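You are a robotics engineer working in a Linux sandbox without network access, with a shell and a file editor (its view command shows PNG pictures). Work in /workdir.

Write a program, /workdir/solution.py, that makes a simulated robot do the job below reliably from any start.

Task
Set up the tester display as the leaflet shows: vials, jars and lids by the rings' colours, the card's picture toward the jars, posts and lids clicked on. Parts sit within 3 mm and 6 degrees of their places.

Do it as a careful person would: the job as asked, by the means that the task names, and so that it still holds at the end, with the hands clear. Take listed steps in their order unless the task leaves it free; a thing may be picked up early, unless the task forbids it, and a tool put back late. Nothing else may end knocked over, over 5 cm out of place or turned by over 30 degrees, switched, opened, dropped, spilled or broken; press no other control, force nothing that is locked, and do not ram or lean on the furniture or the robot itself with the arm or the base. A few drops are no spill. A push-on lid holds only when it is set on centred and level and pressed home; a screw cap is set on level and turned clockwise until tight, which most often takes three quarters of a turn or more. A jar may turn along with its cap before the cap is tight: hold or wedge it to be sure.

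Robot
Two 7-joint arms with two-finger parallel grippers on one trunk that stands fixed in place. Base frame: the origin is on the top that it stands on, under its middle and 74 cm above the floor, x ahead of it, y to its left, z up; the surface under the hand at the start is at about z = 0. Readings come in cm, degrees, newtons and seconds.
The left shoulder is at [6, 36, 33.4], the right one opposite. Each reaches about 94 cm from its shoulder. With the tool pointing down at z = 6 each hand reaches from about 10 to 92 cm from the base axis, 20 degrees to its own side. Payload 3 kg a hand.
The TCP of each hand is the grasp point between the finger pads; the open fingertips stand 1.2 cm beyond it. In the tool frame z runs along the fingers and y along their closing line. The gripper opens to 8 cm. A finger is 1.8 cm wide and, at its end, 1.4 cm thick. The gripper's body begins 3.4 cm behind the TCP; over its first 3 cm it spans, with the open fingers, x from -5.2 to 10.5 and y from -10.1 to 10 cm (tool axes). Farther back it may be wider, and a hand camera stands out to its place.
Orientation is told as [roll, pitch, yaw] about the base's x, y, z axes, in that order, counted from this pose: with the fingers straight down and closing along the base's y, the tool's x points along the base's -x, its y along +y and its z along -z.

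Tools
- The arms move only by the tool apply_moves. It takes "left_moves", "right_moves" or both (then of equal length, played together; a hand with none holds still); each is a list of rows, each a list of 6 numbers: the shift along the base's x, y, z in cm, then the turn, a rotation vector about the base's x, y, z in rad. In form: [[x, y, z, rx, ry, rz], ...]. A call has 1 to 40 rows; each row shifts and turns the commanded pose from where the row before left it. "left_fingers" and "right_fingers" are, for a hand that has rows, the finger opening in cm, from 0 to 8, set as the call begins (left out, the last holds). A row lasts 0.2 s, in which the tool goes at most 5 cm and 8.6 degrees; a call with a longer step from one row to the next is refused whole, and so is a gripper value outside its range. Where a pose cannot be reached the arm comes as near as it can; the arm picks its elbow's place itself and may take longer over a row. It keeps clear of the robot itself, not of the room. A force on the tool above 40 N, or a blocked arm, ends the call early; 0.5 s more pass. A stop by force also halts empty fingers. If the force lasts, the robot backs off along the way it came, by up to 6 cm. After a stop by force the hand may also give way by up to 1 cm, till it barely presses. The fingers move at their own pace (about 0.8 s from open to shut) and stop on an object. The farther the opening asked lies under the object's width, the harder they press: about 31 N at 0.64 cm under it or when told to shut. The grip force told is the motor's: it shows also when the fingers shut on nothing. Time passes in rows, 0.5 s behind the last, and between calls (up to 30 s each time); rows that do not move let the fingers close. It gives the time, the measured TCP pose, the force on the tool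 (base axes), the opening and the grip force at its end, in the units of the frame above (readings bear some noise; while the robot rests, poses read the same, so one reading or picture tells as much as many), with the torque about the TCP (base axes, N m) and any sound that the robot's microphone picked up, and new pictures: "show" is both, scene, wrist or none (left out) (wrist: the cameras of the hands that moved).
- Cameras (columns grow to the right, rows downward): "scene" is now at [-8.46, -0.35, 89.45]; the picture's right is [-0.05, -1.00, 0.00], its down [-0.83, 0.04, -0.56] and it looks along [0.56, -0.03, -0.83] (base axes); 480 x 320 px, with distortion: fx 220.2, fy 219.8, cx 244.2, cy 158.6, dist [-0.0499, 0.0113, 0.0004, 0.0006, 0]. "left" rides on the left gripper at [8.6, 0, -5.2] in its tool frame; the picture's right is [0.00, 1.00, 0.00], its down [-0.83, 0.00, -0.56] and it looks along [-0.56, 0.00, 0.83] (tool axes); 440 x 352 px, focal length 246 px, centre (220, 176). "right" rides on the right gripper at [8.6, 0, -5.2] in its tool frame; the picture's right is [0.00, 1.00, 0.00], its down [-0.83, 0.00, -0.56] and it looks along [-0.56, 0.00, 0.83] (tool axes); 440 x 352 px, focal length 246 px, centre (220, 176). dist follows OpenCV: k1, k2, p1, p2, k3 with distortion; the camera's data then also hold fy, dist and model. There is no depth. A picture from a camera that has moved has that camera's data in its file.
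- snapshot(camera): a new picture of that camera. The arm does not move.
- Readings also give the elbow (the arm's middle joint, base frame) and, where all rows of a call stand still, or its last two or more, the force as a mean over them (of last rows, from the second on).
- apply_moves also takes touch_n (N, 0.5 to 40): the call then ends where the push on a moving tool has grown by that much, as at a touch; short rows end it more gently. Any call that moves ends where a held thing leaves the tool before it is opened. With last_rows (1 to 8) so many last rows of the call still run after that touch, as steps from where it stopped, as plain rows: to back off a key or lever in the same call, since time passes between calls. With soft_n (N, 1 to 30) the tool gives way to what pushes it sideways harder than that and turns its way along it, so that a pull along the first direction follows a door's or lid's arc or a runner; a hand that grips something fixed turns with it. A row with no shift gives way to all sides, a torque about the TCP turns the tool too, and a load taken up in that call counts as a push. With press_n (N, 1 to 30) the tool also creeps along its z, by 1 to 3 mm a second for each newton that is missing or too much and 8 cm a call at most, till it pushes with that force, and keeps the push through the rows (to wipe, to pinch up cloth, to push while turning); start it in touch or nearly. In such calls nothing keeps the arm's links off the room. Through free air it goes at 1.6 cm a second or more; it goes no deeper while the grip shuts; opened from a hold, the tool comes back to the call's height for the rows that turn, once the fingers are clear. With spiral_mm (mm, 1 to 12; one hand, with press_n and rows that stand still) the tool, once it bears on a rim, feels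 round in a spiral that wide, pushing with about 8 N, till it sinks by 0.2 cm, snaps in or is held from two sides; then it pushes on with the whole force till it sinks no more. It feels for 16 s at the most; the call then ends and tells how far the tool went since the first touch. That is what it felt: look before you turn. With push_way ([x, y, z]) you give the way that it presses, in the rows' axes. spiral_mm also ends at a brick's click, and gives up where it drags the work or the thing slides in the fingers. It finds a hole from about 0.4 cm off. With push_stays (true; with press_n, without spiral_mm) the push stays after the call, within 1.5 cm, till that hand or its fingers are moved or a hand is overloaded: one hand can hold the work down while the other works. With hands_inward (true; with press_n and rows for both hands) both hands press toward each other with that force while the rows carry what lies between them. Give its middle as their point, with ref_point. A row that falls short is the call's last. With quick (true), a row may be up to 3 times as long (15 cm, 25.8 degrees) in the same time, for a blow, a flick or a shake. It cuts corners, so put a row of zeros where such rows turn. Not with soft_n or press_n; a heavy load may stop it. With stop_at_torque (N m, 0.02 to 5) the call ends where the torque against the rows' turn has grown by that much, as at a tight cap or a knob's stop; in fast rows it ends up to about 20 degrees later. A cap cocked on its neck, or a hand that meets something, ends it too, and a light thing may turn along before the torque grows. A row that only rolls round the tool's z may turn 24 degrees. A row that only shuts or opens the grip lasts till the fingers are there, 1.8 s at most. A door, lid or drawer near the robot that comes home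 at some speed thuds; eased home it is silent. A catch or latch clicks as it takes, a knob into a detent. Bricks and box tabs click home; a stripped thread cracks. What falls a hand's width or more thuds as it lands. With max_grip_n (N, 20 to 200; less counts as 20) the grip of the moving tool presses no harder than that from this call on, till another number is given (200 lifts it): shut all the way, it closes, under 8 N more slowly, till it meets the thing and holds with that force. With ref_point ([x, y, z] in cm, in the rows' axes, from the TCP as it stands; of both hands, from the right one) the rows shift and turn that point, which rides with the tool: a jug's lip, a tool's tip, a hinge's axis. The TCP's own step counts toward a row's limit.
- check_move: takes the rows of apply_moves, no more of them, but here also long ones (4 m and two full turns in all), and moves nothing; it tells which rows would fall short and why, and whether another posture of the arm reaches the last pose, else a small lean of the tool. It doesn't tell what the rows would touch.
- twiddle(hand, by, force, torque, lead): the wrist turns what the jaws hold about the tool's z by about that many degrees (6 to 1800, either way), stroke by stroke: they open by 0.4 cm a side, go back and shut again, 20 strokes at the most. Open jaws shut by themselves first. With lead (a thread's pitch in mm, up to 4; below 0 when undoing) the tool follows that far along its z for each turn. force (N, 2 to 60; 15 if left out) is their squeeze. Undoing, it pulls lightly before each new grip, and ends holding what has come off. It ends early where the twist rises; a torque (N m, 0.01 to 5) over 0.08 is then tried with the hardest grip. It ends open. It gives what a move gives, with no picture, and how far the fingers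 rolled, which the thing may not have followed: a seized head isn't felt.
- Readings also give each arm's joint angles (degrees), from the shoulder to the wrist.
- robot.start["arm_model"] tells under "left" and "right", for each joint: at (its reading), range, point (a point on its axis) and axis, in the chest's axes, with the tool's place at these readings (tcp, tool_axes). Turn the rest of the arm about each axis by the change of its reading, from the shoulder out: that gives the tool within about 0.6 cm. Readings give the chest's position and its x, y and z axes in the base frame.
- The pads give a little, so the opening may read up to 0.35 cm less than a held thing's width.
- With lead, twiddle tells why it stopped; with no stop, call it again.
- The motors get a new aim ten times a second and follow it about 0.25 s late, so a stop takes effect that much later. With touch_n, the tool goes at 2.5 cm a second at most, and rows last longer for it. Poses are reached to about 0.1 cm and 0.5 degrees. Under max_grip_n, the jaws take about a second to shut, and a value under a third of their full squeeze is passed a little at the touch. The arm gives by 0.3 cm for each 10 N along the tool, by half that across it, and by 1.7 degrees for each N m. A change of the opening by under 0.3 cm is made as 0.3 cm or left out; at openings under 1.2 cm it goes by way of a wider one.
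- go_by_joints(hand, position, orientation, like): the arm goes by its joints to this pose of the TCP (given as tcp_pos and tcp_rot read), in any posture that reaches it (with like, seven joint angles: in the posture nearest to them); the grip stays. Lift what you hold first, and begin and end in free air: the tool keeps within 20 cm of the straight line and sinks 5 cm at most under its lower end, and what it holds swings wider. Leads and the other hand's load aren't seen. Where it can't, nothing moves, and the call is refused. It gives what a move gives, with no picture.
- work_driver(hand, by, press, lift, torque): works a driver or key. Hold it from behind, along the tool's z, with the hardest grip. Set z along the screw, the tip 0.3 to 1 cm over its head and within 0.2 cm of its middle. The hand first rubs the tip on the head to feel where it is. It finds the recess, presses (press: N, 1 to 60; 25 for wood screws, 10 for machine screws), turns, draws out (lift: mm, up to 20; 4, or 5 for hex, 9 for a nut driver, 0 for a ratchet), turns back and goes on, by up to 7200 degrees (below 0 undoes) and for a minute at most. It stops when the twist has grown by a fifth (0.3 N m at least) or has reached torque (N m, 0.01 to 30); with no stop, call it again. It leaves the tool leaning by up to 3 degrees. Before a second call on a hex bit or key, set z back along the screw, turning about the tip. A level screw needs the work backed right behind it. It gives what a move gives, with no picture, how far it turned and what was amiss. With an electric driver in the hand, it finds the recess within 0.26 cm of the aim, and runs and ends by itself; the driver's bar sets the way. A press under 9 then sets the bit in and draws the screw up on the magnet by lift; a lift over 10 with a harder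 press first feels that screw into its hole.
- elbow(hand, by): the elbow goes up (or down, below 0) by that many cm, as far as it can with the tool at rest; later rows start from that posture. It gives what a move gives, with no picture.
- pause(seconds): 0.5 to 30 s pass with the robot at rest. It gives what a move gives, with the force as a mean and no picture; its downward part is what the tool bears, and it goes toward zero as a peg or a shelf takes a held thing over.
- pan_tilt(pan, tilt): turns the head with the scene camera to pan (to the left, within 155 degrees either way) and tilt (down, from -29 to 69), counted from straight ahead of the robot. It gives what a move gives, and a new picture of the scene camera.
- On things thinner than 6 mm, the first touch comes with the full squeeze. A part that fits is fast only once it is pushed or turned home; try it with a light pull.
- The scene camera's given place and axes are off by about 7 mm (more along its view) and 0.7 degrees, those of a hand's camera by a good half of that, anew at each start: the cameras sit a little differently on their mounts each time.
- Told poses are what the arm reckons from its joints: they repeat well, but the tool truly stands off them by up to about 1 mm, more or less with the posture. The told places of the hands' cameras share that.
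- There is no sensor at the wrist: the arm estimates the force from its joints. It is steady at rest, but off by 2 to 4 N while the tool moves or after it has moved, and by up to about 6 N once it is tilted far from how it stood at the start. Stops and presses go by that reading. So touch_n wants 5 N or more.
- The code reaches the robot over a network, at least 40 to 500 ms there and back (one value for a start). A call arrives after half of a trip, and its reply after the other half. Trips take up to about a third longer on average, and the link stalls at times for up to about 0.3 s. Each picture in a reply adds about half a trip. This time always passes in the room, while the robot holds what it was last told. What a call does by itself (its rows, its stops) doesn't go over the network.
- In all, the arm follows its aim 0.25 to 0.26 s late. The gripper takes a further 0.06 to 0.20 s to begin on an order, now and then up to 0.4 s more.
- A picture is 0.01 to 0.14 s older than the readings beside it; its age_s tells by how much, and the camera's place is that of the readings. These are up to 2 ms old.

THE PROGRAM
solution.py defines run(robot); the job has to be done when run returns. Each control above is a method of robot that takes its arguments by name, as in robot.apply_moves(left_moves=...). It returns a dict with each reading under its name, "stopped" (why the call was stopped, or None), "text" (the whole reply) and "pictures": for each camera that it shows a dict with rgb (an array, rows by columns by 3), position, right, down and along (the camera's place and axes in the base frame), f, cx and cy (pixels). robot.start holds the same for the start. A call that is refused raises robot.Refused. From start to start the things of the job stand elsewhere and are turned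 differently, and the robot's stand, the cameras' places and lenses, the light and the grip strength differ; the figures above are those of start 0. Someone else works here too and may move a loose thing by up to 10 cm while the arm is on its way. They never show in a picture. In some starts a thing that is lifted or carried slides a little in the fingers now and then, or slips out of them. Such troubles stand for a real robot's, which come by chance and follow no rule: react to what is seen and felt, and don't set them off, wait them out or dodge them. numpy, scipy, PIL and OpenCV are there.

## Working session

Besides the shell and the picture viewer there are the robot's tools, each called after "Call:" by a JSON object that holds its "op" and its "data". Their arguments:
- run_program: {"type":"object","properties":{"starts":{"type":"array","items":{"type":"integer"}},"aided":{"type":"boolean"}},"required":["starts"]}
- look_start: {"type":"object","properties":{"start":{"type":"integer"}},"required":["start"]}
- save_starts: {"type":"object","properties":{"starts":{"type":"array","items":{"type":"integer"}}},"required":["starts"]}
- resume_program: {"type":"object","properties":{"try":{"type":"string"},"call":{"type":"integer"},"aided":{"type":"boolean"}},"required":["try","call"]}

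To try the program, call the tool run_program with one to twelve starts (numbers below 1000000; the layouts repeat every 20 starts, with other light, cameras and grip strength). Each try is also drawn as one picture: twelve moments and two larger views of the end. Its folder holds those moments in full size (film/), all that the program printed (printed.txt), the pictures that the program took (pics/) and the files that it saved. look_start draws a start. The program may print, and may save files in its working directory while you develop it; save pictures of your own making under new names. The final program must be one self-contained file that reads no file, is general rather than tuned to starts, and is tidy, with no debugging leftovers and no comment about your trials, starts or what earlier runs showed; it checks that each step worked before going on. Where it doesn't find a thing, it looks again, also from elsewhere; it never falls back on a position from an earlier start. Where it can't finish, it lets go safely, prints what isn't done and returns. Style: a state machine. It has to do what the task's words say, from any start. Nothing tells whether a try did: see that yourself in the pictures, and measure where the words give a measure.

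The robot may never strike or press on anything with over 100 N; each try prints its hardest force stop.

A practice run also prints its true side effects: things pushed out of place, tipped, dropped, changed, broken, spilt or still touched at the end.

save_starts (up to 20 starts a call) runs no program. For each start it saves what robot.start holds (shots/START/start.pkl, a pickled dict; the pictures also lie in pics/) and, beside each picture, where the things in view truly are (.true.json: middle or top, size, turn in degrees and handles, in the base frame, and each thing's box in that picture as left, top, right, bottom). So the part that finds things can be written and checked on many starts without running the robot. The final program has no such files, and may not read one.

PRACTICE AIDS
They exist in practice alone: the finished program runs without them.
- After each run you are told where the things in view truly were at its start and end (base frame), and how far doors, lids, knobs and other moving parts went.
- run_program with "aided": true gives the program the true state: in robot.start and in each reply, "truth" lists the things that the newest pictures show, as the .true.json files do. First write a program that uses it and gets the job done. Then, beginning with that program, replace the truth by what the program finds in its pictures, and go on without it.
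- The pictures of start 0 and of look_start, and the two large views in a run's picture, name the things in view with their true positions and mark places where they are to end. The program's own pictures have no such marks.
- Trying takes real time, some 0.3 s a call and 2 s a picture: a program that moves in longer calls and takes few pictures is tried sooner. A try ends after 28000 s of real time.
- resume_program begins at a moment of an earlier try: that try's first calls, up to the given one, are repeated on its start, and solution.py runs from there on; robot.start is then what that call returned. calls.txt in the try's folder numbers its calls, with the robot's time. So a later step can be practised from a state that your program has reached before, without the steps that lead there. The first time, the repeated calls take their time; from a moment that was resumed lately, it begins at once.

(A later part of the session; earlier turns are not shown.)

View /workdir/runs/030_start67/film.png

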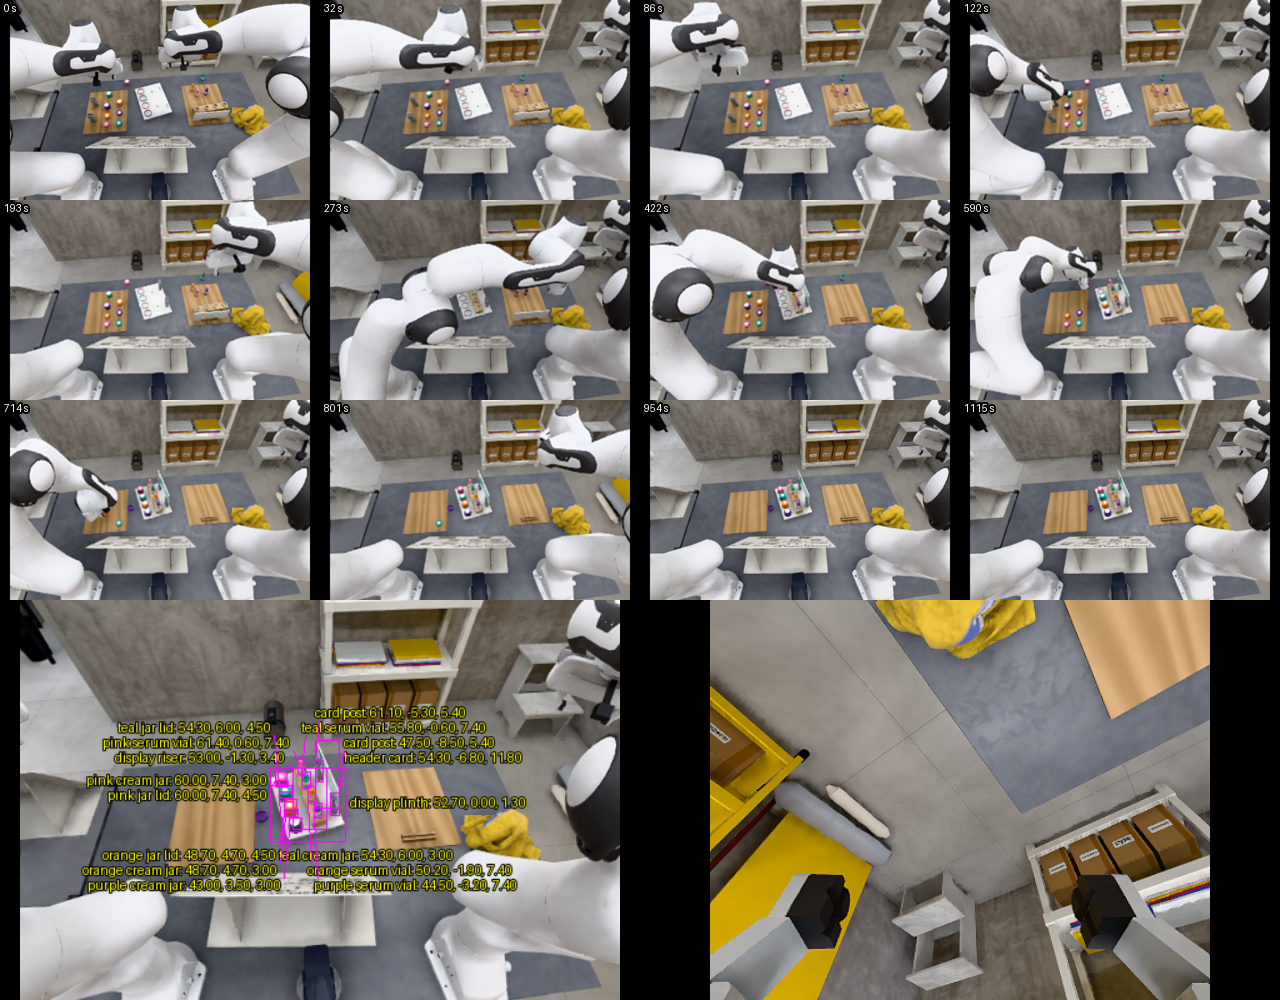

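```bash
cd /workdir; ls; ls runs | tail -30; wc -l dev/p*.py; grep -n "TROUBLE\|==" runs/030_start69/log.txt | head -150
```

```text
dev
dev_bak1
dev_v1
pics
runs
shots
solution.py
start0
tmp
027_start51
027_start57
028_start42
028_start43
028_start44
028_start45
028_start47
028_start49
029_start52
029_start53
029_start54
029_start55
029_start56
029_start59
029_start60
029_start61
029_start62
029_start98
030_start52
030_start63
030_start64
030_start65
030_start66
030_start67
030_start68
030_start69
030_start70
030_start71
030_start72
030_start73
  253 dev/p1_geom.py
  102 dev/p2_parts.py
  365 dev/p3_vision.py
  194 dev/p4_arm.py
  324 dev/p5_world.py
  221 dev/p6_plan.py
  507 dev/p7_job.py
 1966 total
1:[  0     0s r   0] == survey_table None 
7:[  5     7s r  10] == calibrate_cameras None 
50:[ 37    71s r  69] == find_parts None 
103:[ 57   116s r 151] == choose_part None 
106:[ 57   116s r 151] == approach post 
117:[ 63   123s r 158] == grasp post 
121:[ 66   129s r 164] == carry post 
124:[ 68   134s r 170] == align post 
131:[ 72   145s r 191] !! TROUBLE align post the left hand was stopped: stopped in row 4 (left hand): the force on the tool changed by as much as was asked; the commanded pose now lies on the row's line, as far along as the tool got
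132:[ 72   145s r 191] == recover post h2.63 off [-0.05 -0.03]
134:[ 73   146s r 192] == draw_back post 
138:[ 75   149s r 200] == carry post 
139:[ 75   149s r 200] == align post 
150:[ 80   165s r 227] == insert post 
154:[ 83   170s r 233] == press post h0.10 off [ 0.03 -0.06]
159:[ 87   177s r 243] == release post h-0.04 off [ 0.06 -0.1 ]
162:[ 89   180s r 245] == verify post h-0.14 off [ 0.05 -0.02]
166:[ 90   180s r 246] == choose_part post 
168:[ 90   180s r 246] == approach post 
179:[ 96   188s r 253] == grasp post 
183:[ 99   194s r 259] == carry post 
186:[101   198s r 265] == align post 
192:[104   205s r 288] == insert post 
199:[109   220s r 311] == press post h0.13 off [-0.36  0.17]
204:[113   227s r 322] == release post h-0.05 off [-0.34  0.14]
207:[115   230s r 324] == verify post h-0.07 off [-0.37  0.15]
211:[116   230s r 326] == choose_part post 
213:[116   230s r 326] == size_up riser 
220:[121   239s r 333] == approach riser 
231:[127   250s r 344] == grasp riser 
235:[130   255s r 349] == carry riser 
238:[132   260s r 354] == align riser 
250:[137   268s r 371] == insert riser 
254:[140   276s r 381] == release riser h0.00 off [0.03 0.04]
257:[142   279s r 385] == verify riser h0.00 off [0.03 0.03]
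261:[143   279s r 386] == choose_part riser 
263:[143   279s r 387] == size_up card 
270:[148   291s r 396] == approach card 
286:[156   301s r 406] == grasp card 
290:[159   306s r 412] == carry card 
293:[161   311s r 419] == align card 
299:[164   314s r 426] == insert card 
306:[169   335s r 465] == release card h0.33 off [ 0.   -0.52]
309:[171   338s r 468] == verify card h0.20 off [ 0.02 -0.54]
329:[184   358s r 485] !! TROUBLE verify card it does not sit in its place
330:[184   358s r 485] == recover card 
333:[186   361s r 487] == choose_part card 
335:[186   361s r 487] == size_up card 
341:[190   368s r 494] == approach card 
352:[196   376s r 502] == grasp card 
356:[199   382s r 509] == carry card 
359:[201   385s r 514] == align card 
383:[210   390s r 546] !! TROUBLE align card the display is not seen where it stood
384:[210   390s r 546] == recover card h16.20 off [ 8.9 -0.5]
386:[211   398s r 548] == draw_back card 
390:[212   398s r 550] == carry card 
392:[213   401s r 554] == align card 
416:[222   406s r 581] !! TROUBLE align card the display is not seen where it stood
417:[222   406s r 581] == recover card h24.02 off [-8.99  0.6 ]
419:[223   414s r 584] == draw_back card 
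423:[224   414s r 586] == put_back card 
427:[227   430s r 612] !! TROUBLE put_back card there is nothing under it to stand on
428:[227   430s r 612] == recover card h-0.58 off [ 0.44 -0.47]
430:[228   431s r 614] == draw_back card 
435:[230   433s r 621] == put_back card 
439:[233   443s r 636] !! TROUBLE put_back card there is nothing under it to stand on
440:[233   443s r 636] == recover card h-0.55 off [ 2.61 -0.87]
442:[234   444s r 638] == draw_back card 
446:[236   445s r 642] == put_back card 
450:[239   454s r 655] !! TROUBLE put_back card there is nothing under it to stand on
451:[239   454s r 655] == recover card h-0.57 off [ 2.62 -0.89]
453:[240   454s r 657] == draw_back card 
457:[242   456s r 661] == put_back card 
461:[245   464s r 674] !! TROUBLE put_back card there is nothing under it to stand on
462:[245   464s r 674] == recover card h-0.60 off [ 2.6  -0.85]
464:[246   465s r 676] == draw_back card 
468:[249   471s r 684] == choose_part card 
469:[249   471s r 684] == finish card 
```

View /workdir/runs/030_start69/film.png

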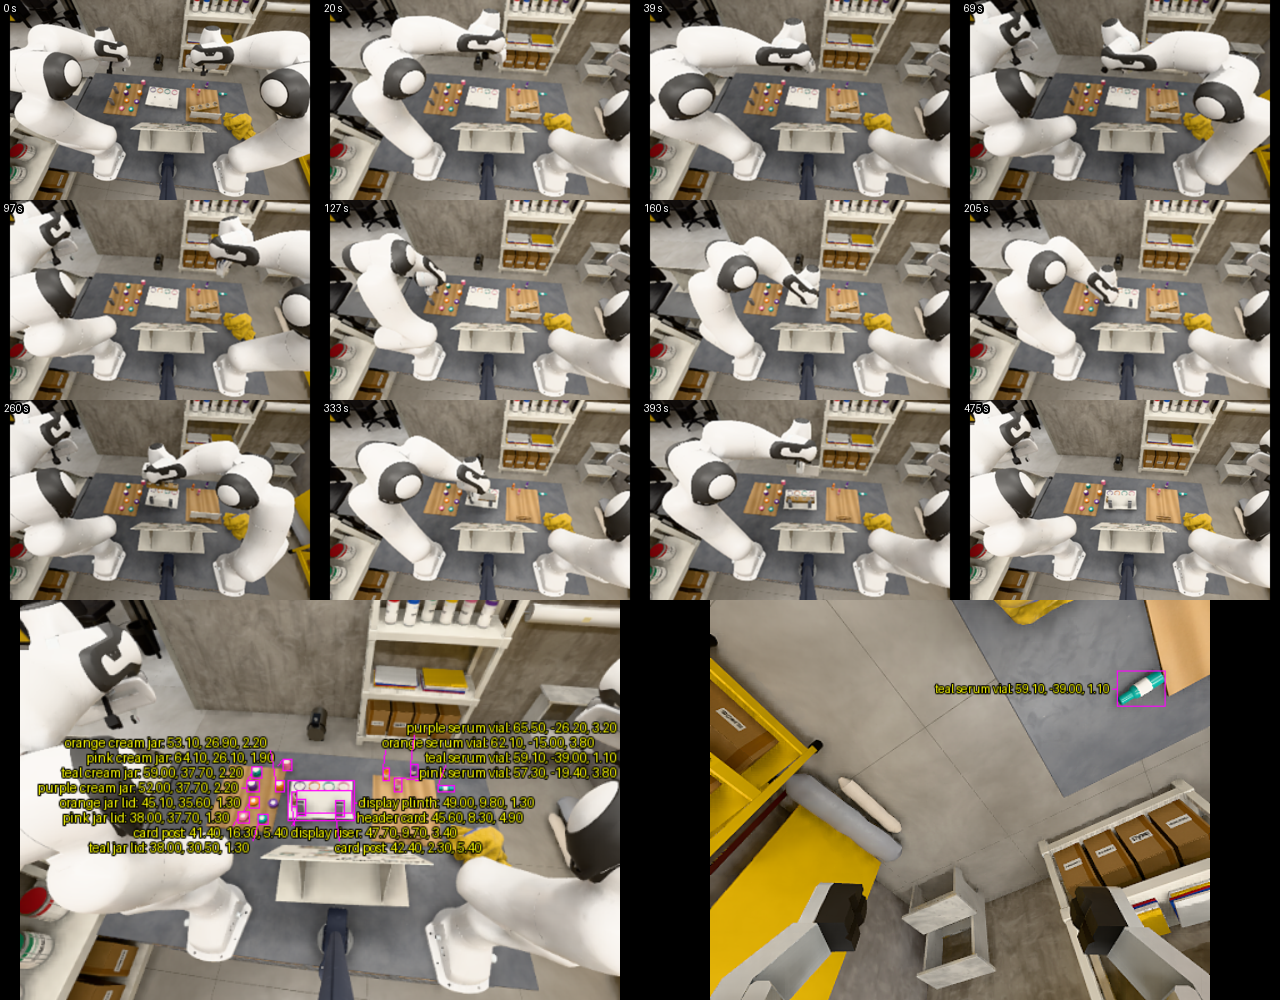

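```bash
cd /workdir; sed -n 119,200p runs/030_start69/log.txt | cut -c1-220; echo ...; sed -n 286,395p runs/030_start69/log.txt | cut -c1-220
```

```text
[ 65   127s r 162]     apply l 1 {'left_fingers': 0.0} [52.45, 45.46, 6.56] [0.1, 0.1, -91.4] F [0.9, 0.9, 0.9] g 1.81 J [-10, 19, -1, 142, 1, 19, -103] ez 60.71  
[ 66   129s r 164]     apply l 4  [52.46, 45.46, 9.55] [0.1, 0.1, -91.4] F [0.6, 1.3, -1.6] g 1.72 J [-10, 14, -1, 142, 0, 24, -103] ez 62.09  
[ 66   129s r 164] == carry post 
[ 67   130s r 165]     apply l 2  [52.42, 45.41, 15.07] [0.1, 0.1, -91.4] F [0.8, 0.2, -0.9] g 1.72 J [-10, 6, -1, 143, 0, 32, -103] ez 64.11  
[ 68   134s r 170]     apply l 15  [43.85, 1.8, 15.09] [-0.2, 0.2, -93.5] F [0.9, 1.8, -1.4] g 1.72 J [19, 11, 22, 135, -8, 35, -46] ez 62.9  
[ 68   134s r 170] == align post 
[ 69   134s r 170]     pic 17 left
[ 69   134s r 174]   match 17 plinth q0.97 v0.52 (51.94,8.08,-0.07) y86.0 t0.1 d [ 0.44 -0.28 -0.06]
[ 70   140s r 180]     apply l 9 {'touch_n': 15} [44.28, 1.61, 10.75] [-0.2, 0.2, -94.1] F [1.2, 2.1, 0.2] g 1.72 J [21, 18, 20, 134, -12, 30, -43] ez 60.99  
[ 71   140s r 180]     pic 18 left
[ 71   140s r 185]   match 18 plinth q0.94 v0.38 (51.96,8.11,-0.08) y86.0 t0.1 d [ 0.01  0.03 -0.02]
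[ 72   145s r 191]     apply l 4 {'touch_n': 15} [44.36, 1.6, 9.95] [-0.2, 0.1, -94.0] F [1.3, 0.1, 0.3] g 1.72 J [21, 19, 20, 134, -13, 29, -43] ez 60.6 STOP stopped in row 4 (left hand): the force on the tool changed b
[ 72   145s r 191] !! TROUBLE align post the left hand was stopped: stopped in row 4 (left hand): the force on the tool changed by as much as was asked; the commanded pose now lies on the row's line, as far along as the 
[ 72   145s r 191] == recover post h2.63 off [-0.05 -0.03]
[ 73   146s r 192]     apply l 1  [44.37, 1.6, 9.96] [-0.2, 0.1, -94.1] F [1.5, 0.2, -0.1] g 1.72 J [21, 19, 20, 134, -13, 29, -43] ez 60.6  
[ 73   146s r 192] == draw_back post 
[ 74   149s r 195]     apply l 10  [44.26, 1.64, 19.0] [-0.2, 0.1, -94.0] F [0.7, 0.2, -1.4] g 1.72 J [18, 7, 24, 134, -4, 40, -49] ez 63.81  
[ 75   149s r 196]     pic 19 left
[ 75   149s r 200]   match 19 plinth q0.96 v0.57 (51.91,8.06,-0.08) y86.0 t0.2 d [-0.04 -0.05  0.  ]
[ 75   149s r 200] == carry post 
[ 75   149s r 200] == align post 
[ 76   149s r 204]     pic 20 left
[ 76   149s r 209]   match 20 plinth q0.95 v0.57 (51.92,8.06,-0.08) y86.0 t0.2 d [0. 0. 0.]
[ 77   160s r 217]     apply l 17 {'touch_n': 15} [44.26, 1.65, 10.85] [-0.1, -0.4, -94.1] F [-0.1, 1.1, -0.2] g 1.72 J [20, 18, 21, 135, -12, 29, -44] ez 61.09  
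[ 78   160s r 218]     pic 21 left
[ 78   160s r 221]   held post q0.76 v0.89 meas [-0.08  0.44  1.76 -0.08 -0.    0.95] sd [0.12 0.08 0.11 0.61 0.62 0.65] used [-0.08  0.44  1.76 -0.08 -0.    0.95]
[ 78   160s r 222]   match 21 plinth q0.98 v0.38 (51.96,8.12,-0.08) y86.0 t0.1 d [ 0.04  0.06 -0.  ]
[ 79   165s r 227]     apply l 1 {'touch_n': 15} [43.91, 1.83, 10.94] [0.0, -0.1, -93.0] F [0.6, 0.5, -1.5] g 1.72 J [20, 17, 20, 135, -12, 29, -42] ez 61.29  
[ 80   165s r 227]     pic 22 left
[ 80   165s r 227]   held post q0.84 v0.88 meas [ 0.08 -0.04 -0.23  0.29 -0.81  0.2 ] sd [0.11 0.08 0.11 0.6  0.61 0.62] used [ 0.04 -0.02 -0.11  0.14 -0.41  0.1 ]
[ 80   165s r 227]   match 22 plinth q0.99 v0.37 (51.93,8.12,-0.05) y86.0 t0.2 d [-0.03 -0.    0.03]
[ 80   165s r 227] == insert post 
[ 81   166s r 229]     apply l 1  [43.76, 1.72, 10.4] [0.5, 0.2, -93.0] F [0.9, 0.6, -0.2] g 1.72 J [21, 18, 20, 135, -14, 28, -41] ez 61.09  
[ 82   167s r 230]     apply l 1  [43.96, 1.6, 10.27] [0.5, 0.2, -93.0] F [0.1, 0.7, -0.2] g 1.72 J [21, 18, 20, 135, -14, 28, -41] ez 60.88  
[ 83   170s r 233]     apply l 7 {'touch_n': 7.0} [43.92, 1.62, 9.06] [0.4, 0.2, -93.0] F [-0.7, 0.4, 0.9] g 1.72 J [22, 20, 19, 135, -15, 27, -40] ez 60.41 STOP stopped in row 7 (left hand): the force on the tool change
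[ 83   170s r 233] == press post h0.10 off [ 0.03 -0.06]
[ 84   171s r 235]     apply l 6 {'press_n': 11, 'push_way': [0, 0, -1]} [43.94, 1.59, 9.04] [0.3, 0.4, -93.0] F [-3.2, 2.8, 10.8] g 1.72 J [22, 20, 19, 134, -15, 27, -40] ez 60.3  
[ 85   173s r 238]     apply l 6 {'press_n': 17, 'push_way': [0, 0, -1]} [43.96, 1.6, 9.03] [0.2, 0.3, -93.0] F [-4.7, 2.5, 17.6] g 1.72 J [22, 20, 19, 134, -15, 27, -40] ez 60.3  
[ 86   175s r 241]     apply l 6 {'press_n': 22, 'push_way': [0, 0, -1]} [43.95, 1.6, 8.92] [0.5, 0.1, -93.0] F [-7.1, 5.9, 20.8] g 1.72 J [22, 20, 19, 135, -15, 26, -40] ez 60.3  HEARD snap
[ 87   177s r 243]     apply l 4 {'press_n': 2, 'push_way': [0, 0, -1]} [43.94, 1.6, 8.92] [0.5, 0.1, -93.0] F [-1.8, 1.1, 3.2] g 1.72 J [22, 20, 19, 135, -15, 26, -40] ez 60.3  
[ 87   177s r 243] == release post h-0.04 off [ 0.06 -0.1 ]
[ 88   178s r 244]     apply l 1 {'left_fingers': 4.4} [43.94, 1.61, 8.82] [0.4, 0.6, -93.0] F [-0.6, 0.6, 0.5] g 4.43 J [22, 20, 18, 134, -16, 27, -39] ez 60.28  
[ 89   180s r 245]     apply l 4  [43.92, 1.63, 16.17] [0.4, 0.5, -93.0] F [1.4, -0.2, -1.9] g 4.43 J [19, 10, 23, 135, -8, 36, -45] ez 63.21  
[ 89   180s r 245] == verify post h-0.14 off [ 0.05 -0.02]
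[ 90   180s r 246]     pic 23 left
[ 90   180s r 246]   match 23 plinth q0.98 v0.50 (51.96,8.08,-0.05) y86.0 t0.1 d [ 0.02 -0.04  0.  ]
[ 90   180s r 246]   match 23 post q0.97 v1.00 (44.32,1.51,1.29) y-94.2 t0.4 d [-0.06 -0.09 -0.07]
[ 90   180s r 246] == choose_part post 
[ 90   180s r 246]   plan post (41.43,45.64,0.52) y88.6 t0.5 ('left', (6.0, 1.8, 0.0, 0.0, 0.0, 0.0, 0.0), -91, -94, np.float64(1.01)) 0.0s
[ 90   180s r 246] == approach post 
[ 90   180s r 246]   plan post (41.43,45.64,0.52) y88.6 t0.5 ('left', (6.0, 1.8, 0.0, 0.0, 0.0, 0.0, 0.0), -91, -94, np.float64(1.01)) 0.0s
[ 91   182s r 247]     apply l 5  [43.94, 1.65, 33.97] [0.4, 0.5, -93.0] F [-0.1, 0.7, -1.9] g 4.43 J [18, -7, 23, 125, 2, 62, -53] ez 65.68  
[ 92   184s r 249]     go_by l 0  [41.36, 45.72, 34.0] [0.1, 0.1, -91.2] F [1.2, -0.1, 0.2] g 4.43 J [-14, -33, -2, 149, -1, 63, -106] ez 64.4  
[ 93   186s r 250]     apply l 4 {'left_fingers': 8.0} [41.39, 45.61, 18.56] [0.0, 0.2, -91.2] F [-0.4, 1.2, 0.2] g 8.0 J [-12, -16, -3, 161, -2, 35, -105] ez 66.02  
[ 94   186s r 250]     pic 24 left
[ 94   186s r 251]   match 24 post q0.99 v1.00 (41.51,45.31,0.34) y88.9 t0.3 d [ 0.09 -0.33 -0.18]
[ 94   186s r 251]   plan post (41.47,45.55,0.58) y88.8 t0.4 ('left', (6.0, 1.8, 0.0, 0.0, 0.0, 0.0, 0.0), -91, -94, np.float64(1.01)) 0.0s
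[ 95   188s r 252]     apply l 6 {'left_fingers': 3.1} [41.41, 45.59, 10.77] [0.0, 0.2, -91.2] F [1.4, -0.1, 0.4] g 3.11 J [-12, -1, -4, 162, -1, 19, -106] ez 65.22  
[ 96   188s r 253]     pic 25 left
[ 96   188s r 253]   match 25 post q0.97 v1.00 (41.49,45.45,0.56) y89.0 t0.2 d [ 0.02 -0.1  -0.01]
[ 96   188s r 253] == grasp post 
[ 97   191s r 255]     apply l 9 {'touch_n': 9} [41.45, 45.51, 6.55] [0.0, 0.3, -91.2] F [1.0, 0.3, 0.5] g 3.11 J [-12, 8, -3, 161, 1, 10, -107] ez 63.51  
[ 98   192s r 256]     apply l 1 {'left_fingers': 0.0} [41.47, 45.51, 6.57] [0.1, 0.3, -91.2] F [1.4, 0.2, 0.8] g 1.81 J [-12, 8, -3, 161, 1, 10, -107] ez 63.51  
[ 99   194s r 259]     apply l 4  [41.45, 45.5, 9.57] [0.0, 0.3, -91.2] F [0.4, -0.4, -1.3] g 1.81 J [-12, 2, -4, 162, 0, 16, -106] ez 64.81  
[ 99   194s r 259] == carry post 
[100   195s r 261]     apply l 2  [41.42, 45.58, 13.99] [0.0, 0.2, -91.2] F [2.2, -0.2, -0.7] g 1.81 J [-12, -8, -4, 162, -2, 25, -105] ez 65.8  
[101   198s r 265]     apply l 11  [45.36, 15.43, 14.07] [-0.1, 0.3, -94.2] F [0.3, 1.8, -0.6] g 1.81 J [9, 3, 18, 148, -3, 29, -65] ez 64.52  
[101   198s r 265] == align post 
[102   198s r 266]     pic 26 left
[102   198s r 270]   match 26 plinth q0.96 v0.85 (51.68,8.08,0.01) y86.0 t0.4 d [-0.27 -0.    0.07]
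[103   205s r 279]     apply l 10 {'touch_n': 15} [44.97, 15.52, 9.04] [-0.1, -0.2, -94.2] F [0.8, 0.2, 0.8] g 1.81 J [10, 12, 16, 148, -9, 21, -60] ez 62.79  
[104   205s r 280]     pic 27 left
[104   205s r 288]   match 27 plinth q0.97 v0.66 (51.66,8.15,0.04) y85.9 t0.4 d [-0.02  0.07  0.02]
[104   205s r 288] == insert post 
[105   210s r 295]     apply l 1  [44.98, 15.6, 8.71] [0.0, -0.2, -94.1] F [0.6, -0.2, 0.8] g 1.81 J [10, 12, 16, 148, -9, 20, -60] ez 62.71  
[106   211s r 296]     apply l 1  [45.11, 15.62, 8.54] [0.0, -0.2, -94.1] F [0.6, 0.0, 0.8] g 1.81 J [10, 12, 16, 148, -9, 20, -60] ez 62.61  
[107   212s r 298]     apply l 7 {'touch_n': 7.0} [45.09, 15.62, 8.39] [0.0, -0.2, -94.1] F [1.6, 0.0, 1.2] g 1.81 J [10, 13, 16, 148, -10, 20, -60] ez 62.51 STOP stopped in row 3 (left hand): the force on the tool chang
[108   218s r 308]     apply l 1 {'press_n': 10, 'push_way': [0, 0, -1], 'spiral_mm': 3} [44.83, 15.82, 7.49] [-0.9, -0.2, -94.0] F [-0.4, 0.2, 5.9] g 1.81 J [10, 14, 16, 148, -10, 19, -60] ez 62.1 STOP stopped in row 1 
[108   218s r 308]       TEXT 2.61, -33.9, 65.82] | left joints allow a turn about the tool's z of: [190.0, -230.0] | the left tool went since the first touch: [-0.29, 0.22, -0.88] | chest position: [-0.01, 0.01, 33.41] 
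[109   220s r 311]     apply l 3 {'press_n': 2, 'push_way': [0, 0, -1]} [44.81, 15.83, 7.52] [-0.9, -0.2, -94.0] F [0.8, 0.2, 1.2] g 1.81 J [10, 14, 16, 148, -10, 19, -60] ez 62.1  
[109   220s r 311] == press post h0.13 off [-0.36  0.17]
[110   221s r 314]     apply l 6 {'press_n': 11, 'push_way': [0, 0, -1]} [44.84, 15.8, 7.47] [-1.0, -0.1, -94.0] F [-2.5, 1.3, 10.0] g 1.81 J [10, 14, 16, 148, -10, 20, -60] ez 62.09  
...
[156   301s r 406] == grasp card 
[157   304s r 408]     apply l 7 {'touch_n': 9} [36.61, -22.52, 7.79] [-0.2, 0.0, -91.0] F [0.1, 0.8, 1.2] g 1.68 J [60, 39, 2, 101, -2, 40, -28] ez 52.71  
[158   305s r 409]     apply l 1 {'left_fingers': 0.0} [36.55, -22.54, 7.79] [-0.4, 0.0, -90.8] F [-1.9, 0.3, 0.8] g 0.4 J [60, 39, 2, 101, -2, 40, -28] ez 52.69  
[159   306s r 412]     apply l 4  [36.62, -22.52, 10.79] [-0.2, 0.0, -91.0] F [0.9, 0.6, -2.1] g 0.4 J [60, 36, 2, 102, -2, 43, -28] ez 54.21  
[159   306s r 412] == carry card 
[160   308s r 414]     apply l 4  [36.63, -22.51, 22.03] [-0.3, 0.1, -91.0] F [0.0, -0.2, -1.2] g 0.4 J [59, 26, 4, 99, -2, 55, -28] ez 58.21  
[161   311s r 419]     apply l 11  [44.38, 8.93, 22.03] [0.2, -0.2, -93.8] F [-0.4, -0.9, -0.4] g 0.4 J [40, -4, -5, 142, 0, 42, -58] ez 65.5  
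[161   311s r 419] == align card 
[162   311s r 420]     pic 40 left
[162   311s r 420]   match 40 plinth q0.97 v0.58 (51.87,8.07,0.04) y85.7 t0.3 d [ 0.25 -0.29  0.04]
[163   314s r 425]     apply l 10 {'touch_n': 15} [44.81, 8.71, 17.5] [-0.1, -0.2, -94.1] F [-0.5, 1.0, 0.7] g 0.4 J [40, 2, -5, 142, 1, 36, -60] ez 64.6  
[164   314s r 425]     pic 41 left
[164   314s r 426]   match 41 plinth q0.98 v0.58 (51.89,8.10,0.01) y85.7 t0.4 d [ 0.02  0.03 -0.03]
[164   314s r 426] == insert card 
[165   315s r 427]     apply l 1  [44.81, 8.79, 17.07] [-0.1, -0.2, -94.1] F [-0.4, 0.8, 0.7] g 0.4 J [40, 3, -5, 142, 1, 35, -60] ez 64.5  
[166   316s r 429]     apply l 1  [44.87, 8.69, 16.93] [-0.1, -0.2, -94.1] F [-0.1, 0.6, 0.4] g 0.4 J [40, 3, -5, 142, 1, 35, -60] ez 64.51  
[167   318s r 431]     apply l 10 {'touch_n': 7.0} [44.94, 8.68, 16.63] [-0.1, -0.2, -94.1] F [0.8, 1.8, 0.6] g 0.4 J [40, 4, -4, 142, 1, 34, -60] ez 64.38 STOP stopped in row 4 (left hand): the force on the tool changed
[168   333s r 462]     apply l 1 {'press_n': 10, 'push_way': [0, 0, -1], 'spiral_mm': 3} [45.05, 9.29, 15.07] [-0.4, -9.2, -98.1] F [0.6, 1.3, -0.1] g 0.4 J [35, 5, -2, 144, 18, 28, -80] ez 64.21 STOP stopped in row 1 (l
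[168   333s r 462]       TEXT [2.48, -34.11, 65.79] | left joints allow a turn about the tool's z of: [130.0, -200.0] | the left tool went since the first touch: [0.07, 0.6, -1.57] | chest position: [-0.01, 0.01, 33.41] 
[169   335s r 465]     apply l 3 {'press_n': 2, 'push_way': [0, 0, -1]} [45.05, 9.29, 15.06] [-0.3, -9.2, -98.0] F [0.3, 1.2, 2.3] g 0.4 J [35, 5, -2, 144, 18, 28, -80] ez 64.21  
[169   335s r 465] == release card h0.33 off [ 0.   -0.52]
[170   336s r 466]     apply l 1 {'left_fingers': 3.0} [45.07, 9.27, 14.93] [-0.3, -9.2, -98.0] F [1.2, 1.3, 0.3] g 3.0 J [35, 5, -2, 144, 18, 28, -81] ez 64.2  
[171   338s r 468]     apply l 5  [45.08, 9.3, 24.59] [-0.3, -9.2, -98.0] F [0.3, 0.3, -2.0] g 3.0 J [34, -7, -2, 142, 12, 42, -75] ez 65.8  
[171   338s r 468] == verify card h0.20 off [ 0.02 -0.54]
[172   339s r 469]     apply l 3  [45.03, 9.33, 33.84] [-0.3, -9.2, -98.0] F [1.3, -0.2, -1.3] g 3.0 J [33, -15, -2, 135, 10, 57, -71] ez 66.1  
[173   342s r 471]     go_by l 0  [45.72, 8.62, 33.98] [-0.1, 10.0, 175.6] F [0.6, 0.6, -0.3] g 3.0 J [37, -16, -1, 137, -7, 50, -144] ez 66.1  
[174   343s r 472]     apply l 2 {'left_fingers': 8.0} [45.72, 8.61, 28.89] [-0.1, 9.9, 175.8] F [0.9, -0.7, 0.6] g 7.98 J [37, -12, -1, 141, -8, 43, -143] ez 66.0  
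[175   343s r 472]     pic 42 left
[175   343s r 472]   match 42 plinth q1.00 v0.65 (51.40,7.80,-0.08) y85.8 t0.1 d [-0.49 -0.29 -0.09]
[175   343s r 473]   match 42 card q0.70 v1.00 (44.47,7.67,7.68) y77.2 t2.2 d [ 0.14 -0.65  0.16]
[176   345s r 474]     apply l 2  [45.72, 8.63, 33.97] [-0.1, 9.9, 175.8] F [-0.1, 1.1, -0.3] g 7.98 J [37, -16, -1, 137, -7, 50, -144] ez 66.13  
[177   347s r 475]     go_by l 0  [44.93, 8.82, 34.04] [-0.1, 10.2, -144.3] F [0.9, -0.5, -0.8] g 7.98 J [36, -14, 1, 134, -11, 58, -101] ez 66.09  
[178   348s r 476]     apply l 2 {'left_fingers': 8.0} [44.97, 8.81, 28.69] [-0.1, 10.2, -144.4] F [0.5, 0.5, 0.8] g 7.98 J [36, -10, 2, 138, -12, 50, -99] ez 65.99  
[179   348s r 476]     pic 43 left
[179   348s r 476]   match 43 plinth q0.98 v0.59 (51.63,7.80,-0.08) y85.8 t0.1 d [ 0.23 -0.    0.01]
[179   348s r 476]   match 43 card q0.97 v1.00 (45.05,7.72,7.85) y79.6 t5.6 d [ 0.48 -0.6   0.31]
[180   349s r 478]     apply l 2  [44.96, 8.81, 34.02] [0.0, 10.1, -144.4] F [-0.1, 0.4, -1.1] g 7.98 J [36, -14, 2, 134, -11, 58, -101] ez 66.11  
[181   353s r 480]     go_by l 0  [42.01, 61.29, 42.05] [-0.1, -0.1, 35.1] F [1.9, -0.2, -0.5] g 7.98 J [-34, -22, -1, 128, 0, 73, 0] ez 65.82  
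[182   357s r 483]     go_by r 0  [45.2, 7.76, 33.98] [0.0, 10.0, 135.4] F [0.1, 0.2, -1.0] g 5.59 J [45, 7, 6, 108, -12, 66, -79] ez 63.82  
[183   358s r 484]     apply r 2 {'right_fingers': 8.0} [45.22, 7.72, 28.77] [0.0, 10.0, 135.8] F [-0.2, -0.4, 0.6] g 7.98 J [45, 10, 6, 113, -13, 59, -78] ez 63.2  
[184   358s r 484]     pic 44 right
[184   358s r 485]   match 44 plinth q0.96 v0.65 (51.65,8.33,-0.03) y86.3 t0.1 d [0.02 0.53 0.05]
[184   358s r 485]   match 44 card q0.12 v1.00 (44.97,9.05,7.56) y87.3 t2.8 d [ 0.4   0.26 -0.02]
[184   358s r 485] !! TROUBLE verify card it does not sit in its place
[184   358s r 485] == recover card 
[185   359s r 486]     apply r 1 {'right_fingers': 8.0} [45.21, 7.71, 28.78] [0.0, 10.0, 135.8] F [-0.3, -0.5, 0.4] g 7.98 J [45, 10, 6, 113, -13, 59, -78] ez 63.2  
[186   361s r 487]     apply r 3  [45.17, 7.71, 34.06] [0.0, 10.0, 135.8] F [-0.8, 0.8, -0.4] g 7.98 J [45, 7, 7, 109, -12, 66, -80] ez 63.8  
[186   361s r 487] == choose_part card 
[186   361s r 487]   plan card (45.05,7.72,7.85) y79.6 t5.6 ('left', (7.2, 0.4, 0.0, 180, 0.0, 0.0, 0.0), -100, -94, np.float64(0.57)) 0.1s
[186   361s r 487] == size_up card 
[187   364s r 490]     go_by r 0  [42.05, -61.28, 41.99] [0.1, -0.1, -35.3] F [-0.7, 2.0, 0.5] g 7.98 J [-34, -22, -1, 128, 0, 73, 0] ez 65.82  
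[188   367s r 492]     go_by l 0  [40.46, 8.99, 33.97] [0.0, -0.2, -10.1] F [0.8, 2.3, -0.5] g 7.98 J [38, -19, 0, 138, 0, 61, 28] ez 66.01  
[189   368s r 492]     apply l 1 {'left_fingers': 8.0} [40.47, 8.97, 30.41] [0.1, -0.2, -10.6] F [0.5, 0.6, 0.3] g 7.98 J [38, -17, 1, 142, 0, 55, 28] ez 66.0  
[190   368s r 493]     pic 45 left
[190   368s r 494]   find 45 card q0.80 v0.95 (45.07,8.29,7.87) y83.8 t5.6
[190   368s r 494] == approach card 
[190   368s r 494]   plan card (45.07,8.29,7.87) y83.8 t5.6 ('left', (7.2, 0.4, 0.0, 180, 0.0, 0.0, 0.0), -96, -94, np.float64(0.56)) 0.0s
[191   370s r 495]     apply l 1  [40.44, 8.98, 34.04] [0.0, -0.2, -10.6] F [0.2, 0.4, -2.0] g 7.98 J [37, -19, 1, 138, 0, 61, 27] ez 65.91  
[192   373s r 497]     go_by l 0  [45.17, 8.99, 33.99] [0.1, -5.4, -96.2] F [-1.9, 0.6, -0.8] g 7.98 J [34, -14, -1, 134, 5, 58, -66] ez 66.1  
[193   374s r 498]     apply l 2 {'left_fingers': 8.0} [45.16, 8.97, 27.21] [0.0, -5.8, -96.1] F [1.1, 0.4, 0.7] g 7.98 J [34, -9, 0, 139, 7, 47, -67] ez 65.91  
[194   374s r 499]     pic 46 left
[194   374s r 499]   match 46 card q0.89 v0.89 (45.29,8.27,7.87) y81.4 t5.6 d [ 0.23 -0.02  0.  ]
[194   374s r 499]   plan card (45.07,8.29,7.87) y83.8 t5.6 ('left', (7.2, 0.4, 0.0, 180, 0.0, 0.0, 0.0), -96, -94, np.float64(0.56)) 0.0s
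[195   376s r 501]     apply l 6 {'left_fingers': 1.7000000000000002} [45.1, 8.96, 19.4] [0.0, -5.7, -96.1] F [0.0, -0.2, 1.4] g 1.72 J [34, -1, 0, 143, 9, 35, -69] ez 65.1  
[196   376s r 501]     pic 47 left
[196   376s r 502]   match 47 card q0.48 v0.91 (45.13,8.29,7.87) y83.4 t5.6 d [ 0.06  0.   -0.  ]
[196   376s r 502] == grasp card 
[197   380s r 504]     apply l 9 {'touch_n': 9} [45.16, 8.97, 15.01] [0.0, -5.7, -96.0] F [0.0, 0.0, 0.9] g 1.72 J [34, 5, 0, 144, 10, 28, -71] ez 64.11  
[198   381s r 506]     apply l 1 {'left_fingers': 0.0} [45.11, 8.95, 15.02] [0.0, -5.7, -96.6] F [-1.7, -0.8, 0.2] g 0.36 J [34, 5, 0, 144, 10, 29, -72] ez 64.09  
[199   382s r 509]     apply l 3  [45.1, 9.03, 17.96] [-0.4, -5.4, -96.0] F [0.3, 0.8, -10.2] g 0.4 J [34, 1, 0, 143, 9, 34, -70] ez 64.8  
[199   382s r 509] == carry card 
[200   384s r 511]     apply l 2  [45.09, 8.98, 22.93] [-0.1, -5.8, -96.1] F [0.4, 0.5, -9.1] g 0.4 J [33, -5, 0, 142, 8, 41, -68] ez 65.61  
[201   385s r 514]     apply l 2  [44.53, 8.77, 23.01] [-0.2, 0.0, -93.6] F [-0.1, 0.8, -9.0] g 0.4 J [33, -4, 2, 140, 0, 44, -59] ez 65.61  
[201   385s r 514] == align card 
[202   385s r 514]     pic 48 left
[202   385s r 515]   match 48 plinth q0.07 v0.57 (52.38,8.08,0.02) y86.9 t0.1 d [ 0.73 -0.25  0.05]
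[202   385s r 516]   find 48 plinth q0.00 v0.00 
[203   388s r 520]     apply l 3  [44.58, 8.72, 30.97] [0.5, 0.0, -93.7] F [-0.3, 0.2, -1.4] g 0.4 J [33, -12, 3, 135, 0, 56, -59] ez 65.99  HEARD thud
[204   388s r 521]     pic 49 left
[204   388s r 521]   match 49 plinth q0.09 v0.56 (51.15,7.74,-0.04) y91.6 t0.0 d [-0.5  -0.59 -0.01]
[204   388s r 522]   find 49 plinth q0.00 v0.00 
[205   390s r 526]     apply l 3  [53.51, 8.23, 30.96] [-0.3, 0.0, -93.7] F [-0.5, 0.8, -1.3] g 0.4 J [30, 2, 0, 120, 0, 59, -64] ez 64.7  
[206   390s r 526]     pic 50 left
[206   390s r 527]   match 50 plinth q0.03 v0.63 (51.29,8.82,0.04) y84.8 t0.1 d [-0.36  0.5   0.06]
[206   390s r 528]   find 50 plinth q0.00 v0.00 
[207   390s r 531]     pic 51 left
[207   390s r 531]   match 51 plinth q0.03 v0.62 (51.29,8.77,0.02) y85.0 t0.0 d [-0.36  0.44  0.05]
[207   390s r 533]   find 51 plinth q0.00 v0.00 
[208   390s r 535]     pic 52 left
[208   390s r 536]   match 52 plinth q0.03 v0.63 (51.27,8.75,0.01) y85.0 t0.0 d [-0.38  0.42  0.04]
[208   390s r 538]   find 52 plinth q0.00 v0.00 
[209   390s r 541]     pic 53 left
[209   390s r 542]   match 53 plinth q0.03 v0.63 (51.30,8.70,-0.01) y84.9 t0.0 d [-0.35  0.37  0.01]
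[209   390s r 542]   find 53 plinth q0.00 v0.00 
[210   390s r 544]     pic 54 left
[210   390s r 545]   match 54 plinth q0.03 v0.62 (51.29,8.77,0.02) y84.9 t0.0 d [-0.36  0.44  0.05]
[210   390s r 546]   find 54 plinth q0.00 v0.00 
[210   390s r 546] !! TROUBLE align card the display is not seen where it stood
[210   390s r 546] == recover card h16.20 off [ 8.9 -0.5]
[211   398s r 548]     apply l 1  [53.46, 8.24, 30.96] [-0.3, 0.0, -93.7] F [-0.3, 0.6, -1.3] g 0.4 J [30, 2, 0, 120, 0, 59, -64] ez 64.69  
[211   398s r 548] == draw_back card 
[212   398s r 549]     pic 55 left
[212   398s r 550]   match 55 plinth q0.03 v0.62 (51.28,8.77,0.02) y84.9 t0.0 d [-0.37  0.44  0.05]
[212   398s r 550]   find 55 plinth q0.00 v0.00 
[212   398s r 550] == carry card 
[213   401s r 554]     apply l 3  [44.57, 8.74, 30.89] [-0.2, 0.0, -93.7] F [2.4, 0.5, -0.4] g 0.4 J [32, -11, 3, 135, 1, 57, -59] ez 65.99  
[213   401s r 554] == align card 
[214   401s r 554]     pic 56 left
[214   401s r 556]   match 56 plinth q0.09 v0.56 (51.17,7.72,-0.05) y91.7 t0.0 d [-0.48 -0.61 -0.02]
[214   401s r 557]   find 56 plinth q0.00 v0.00 
```

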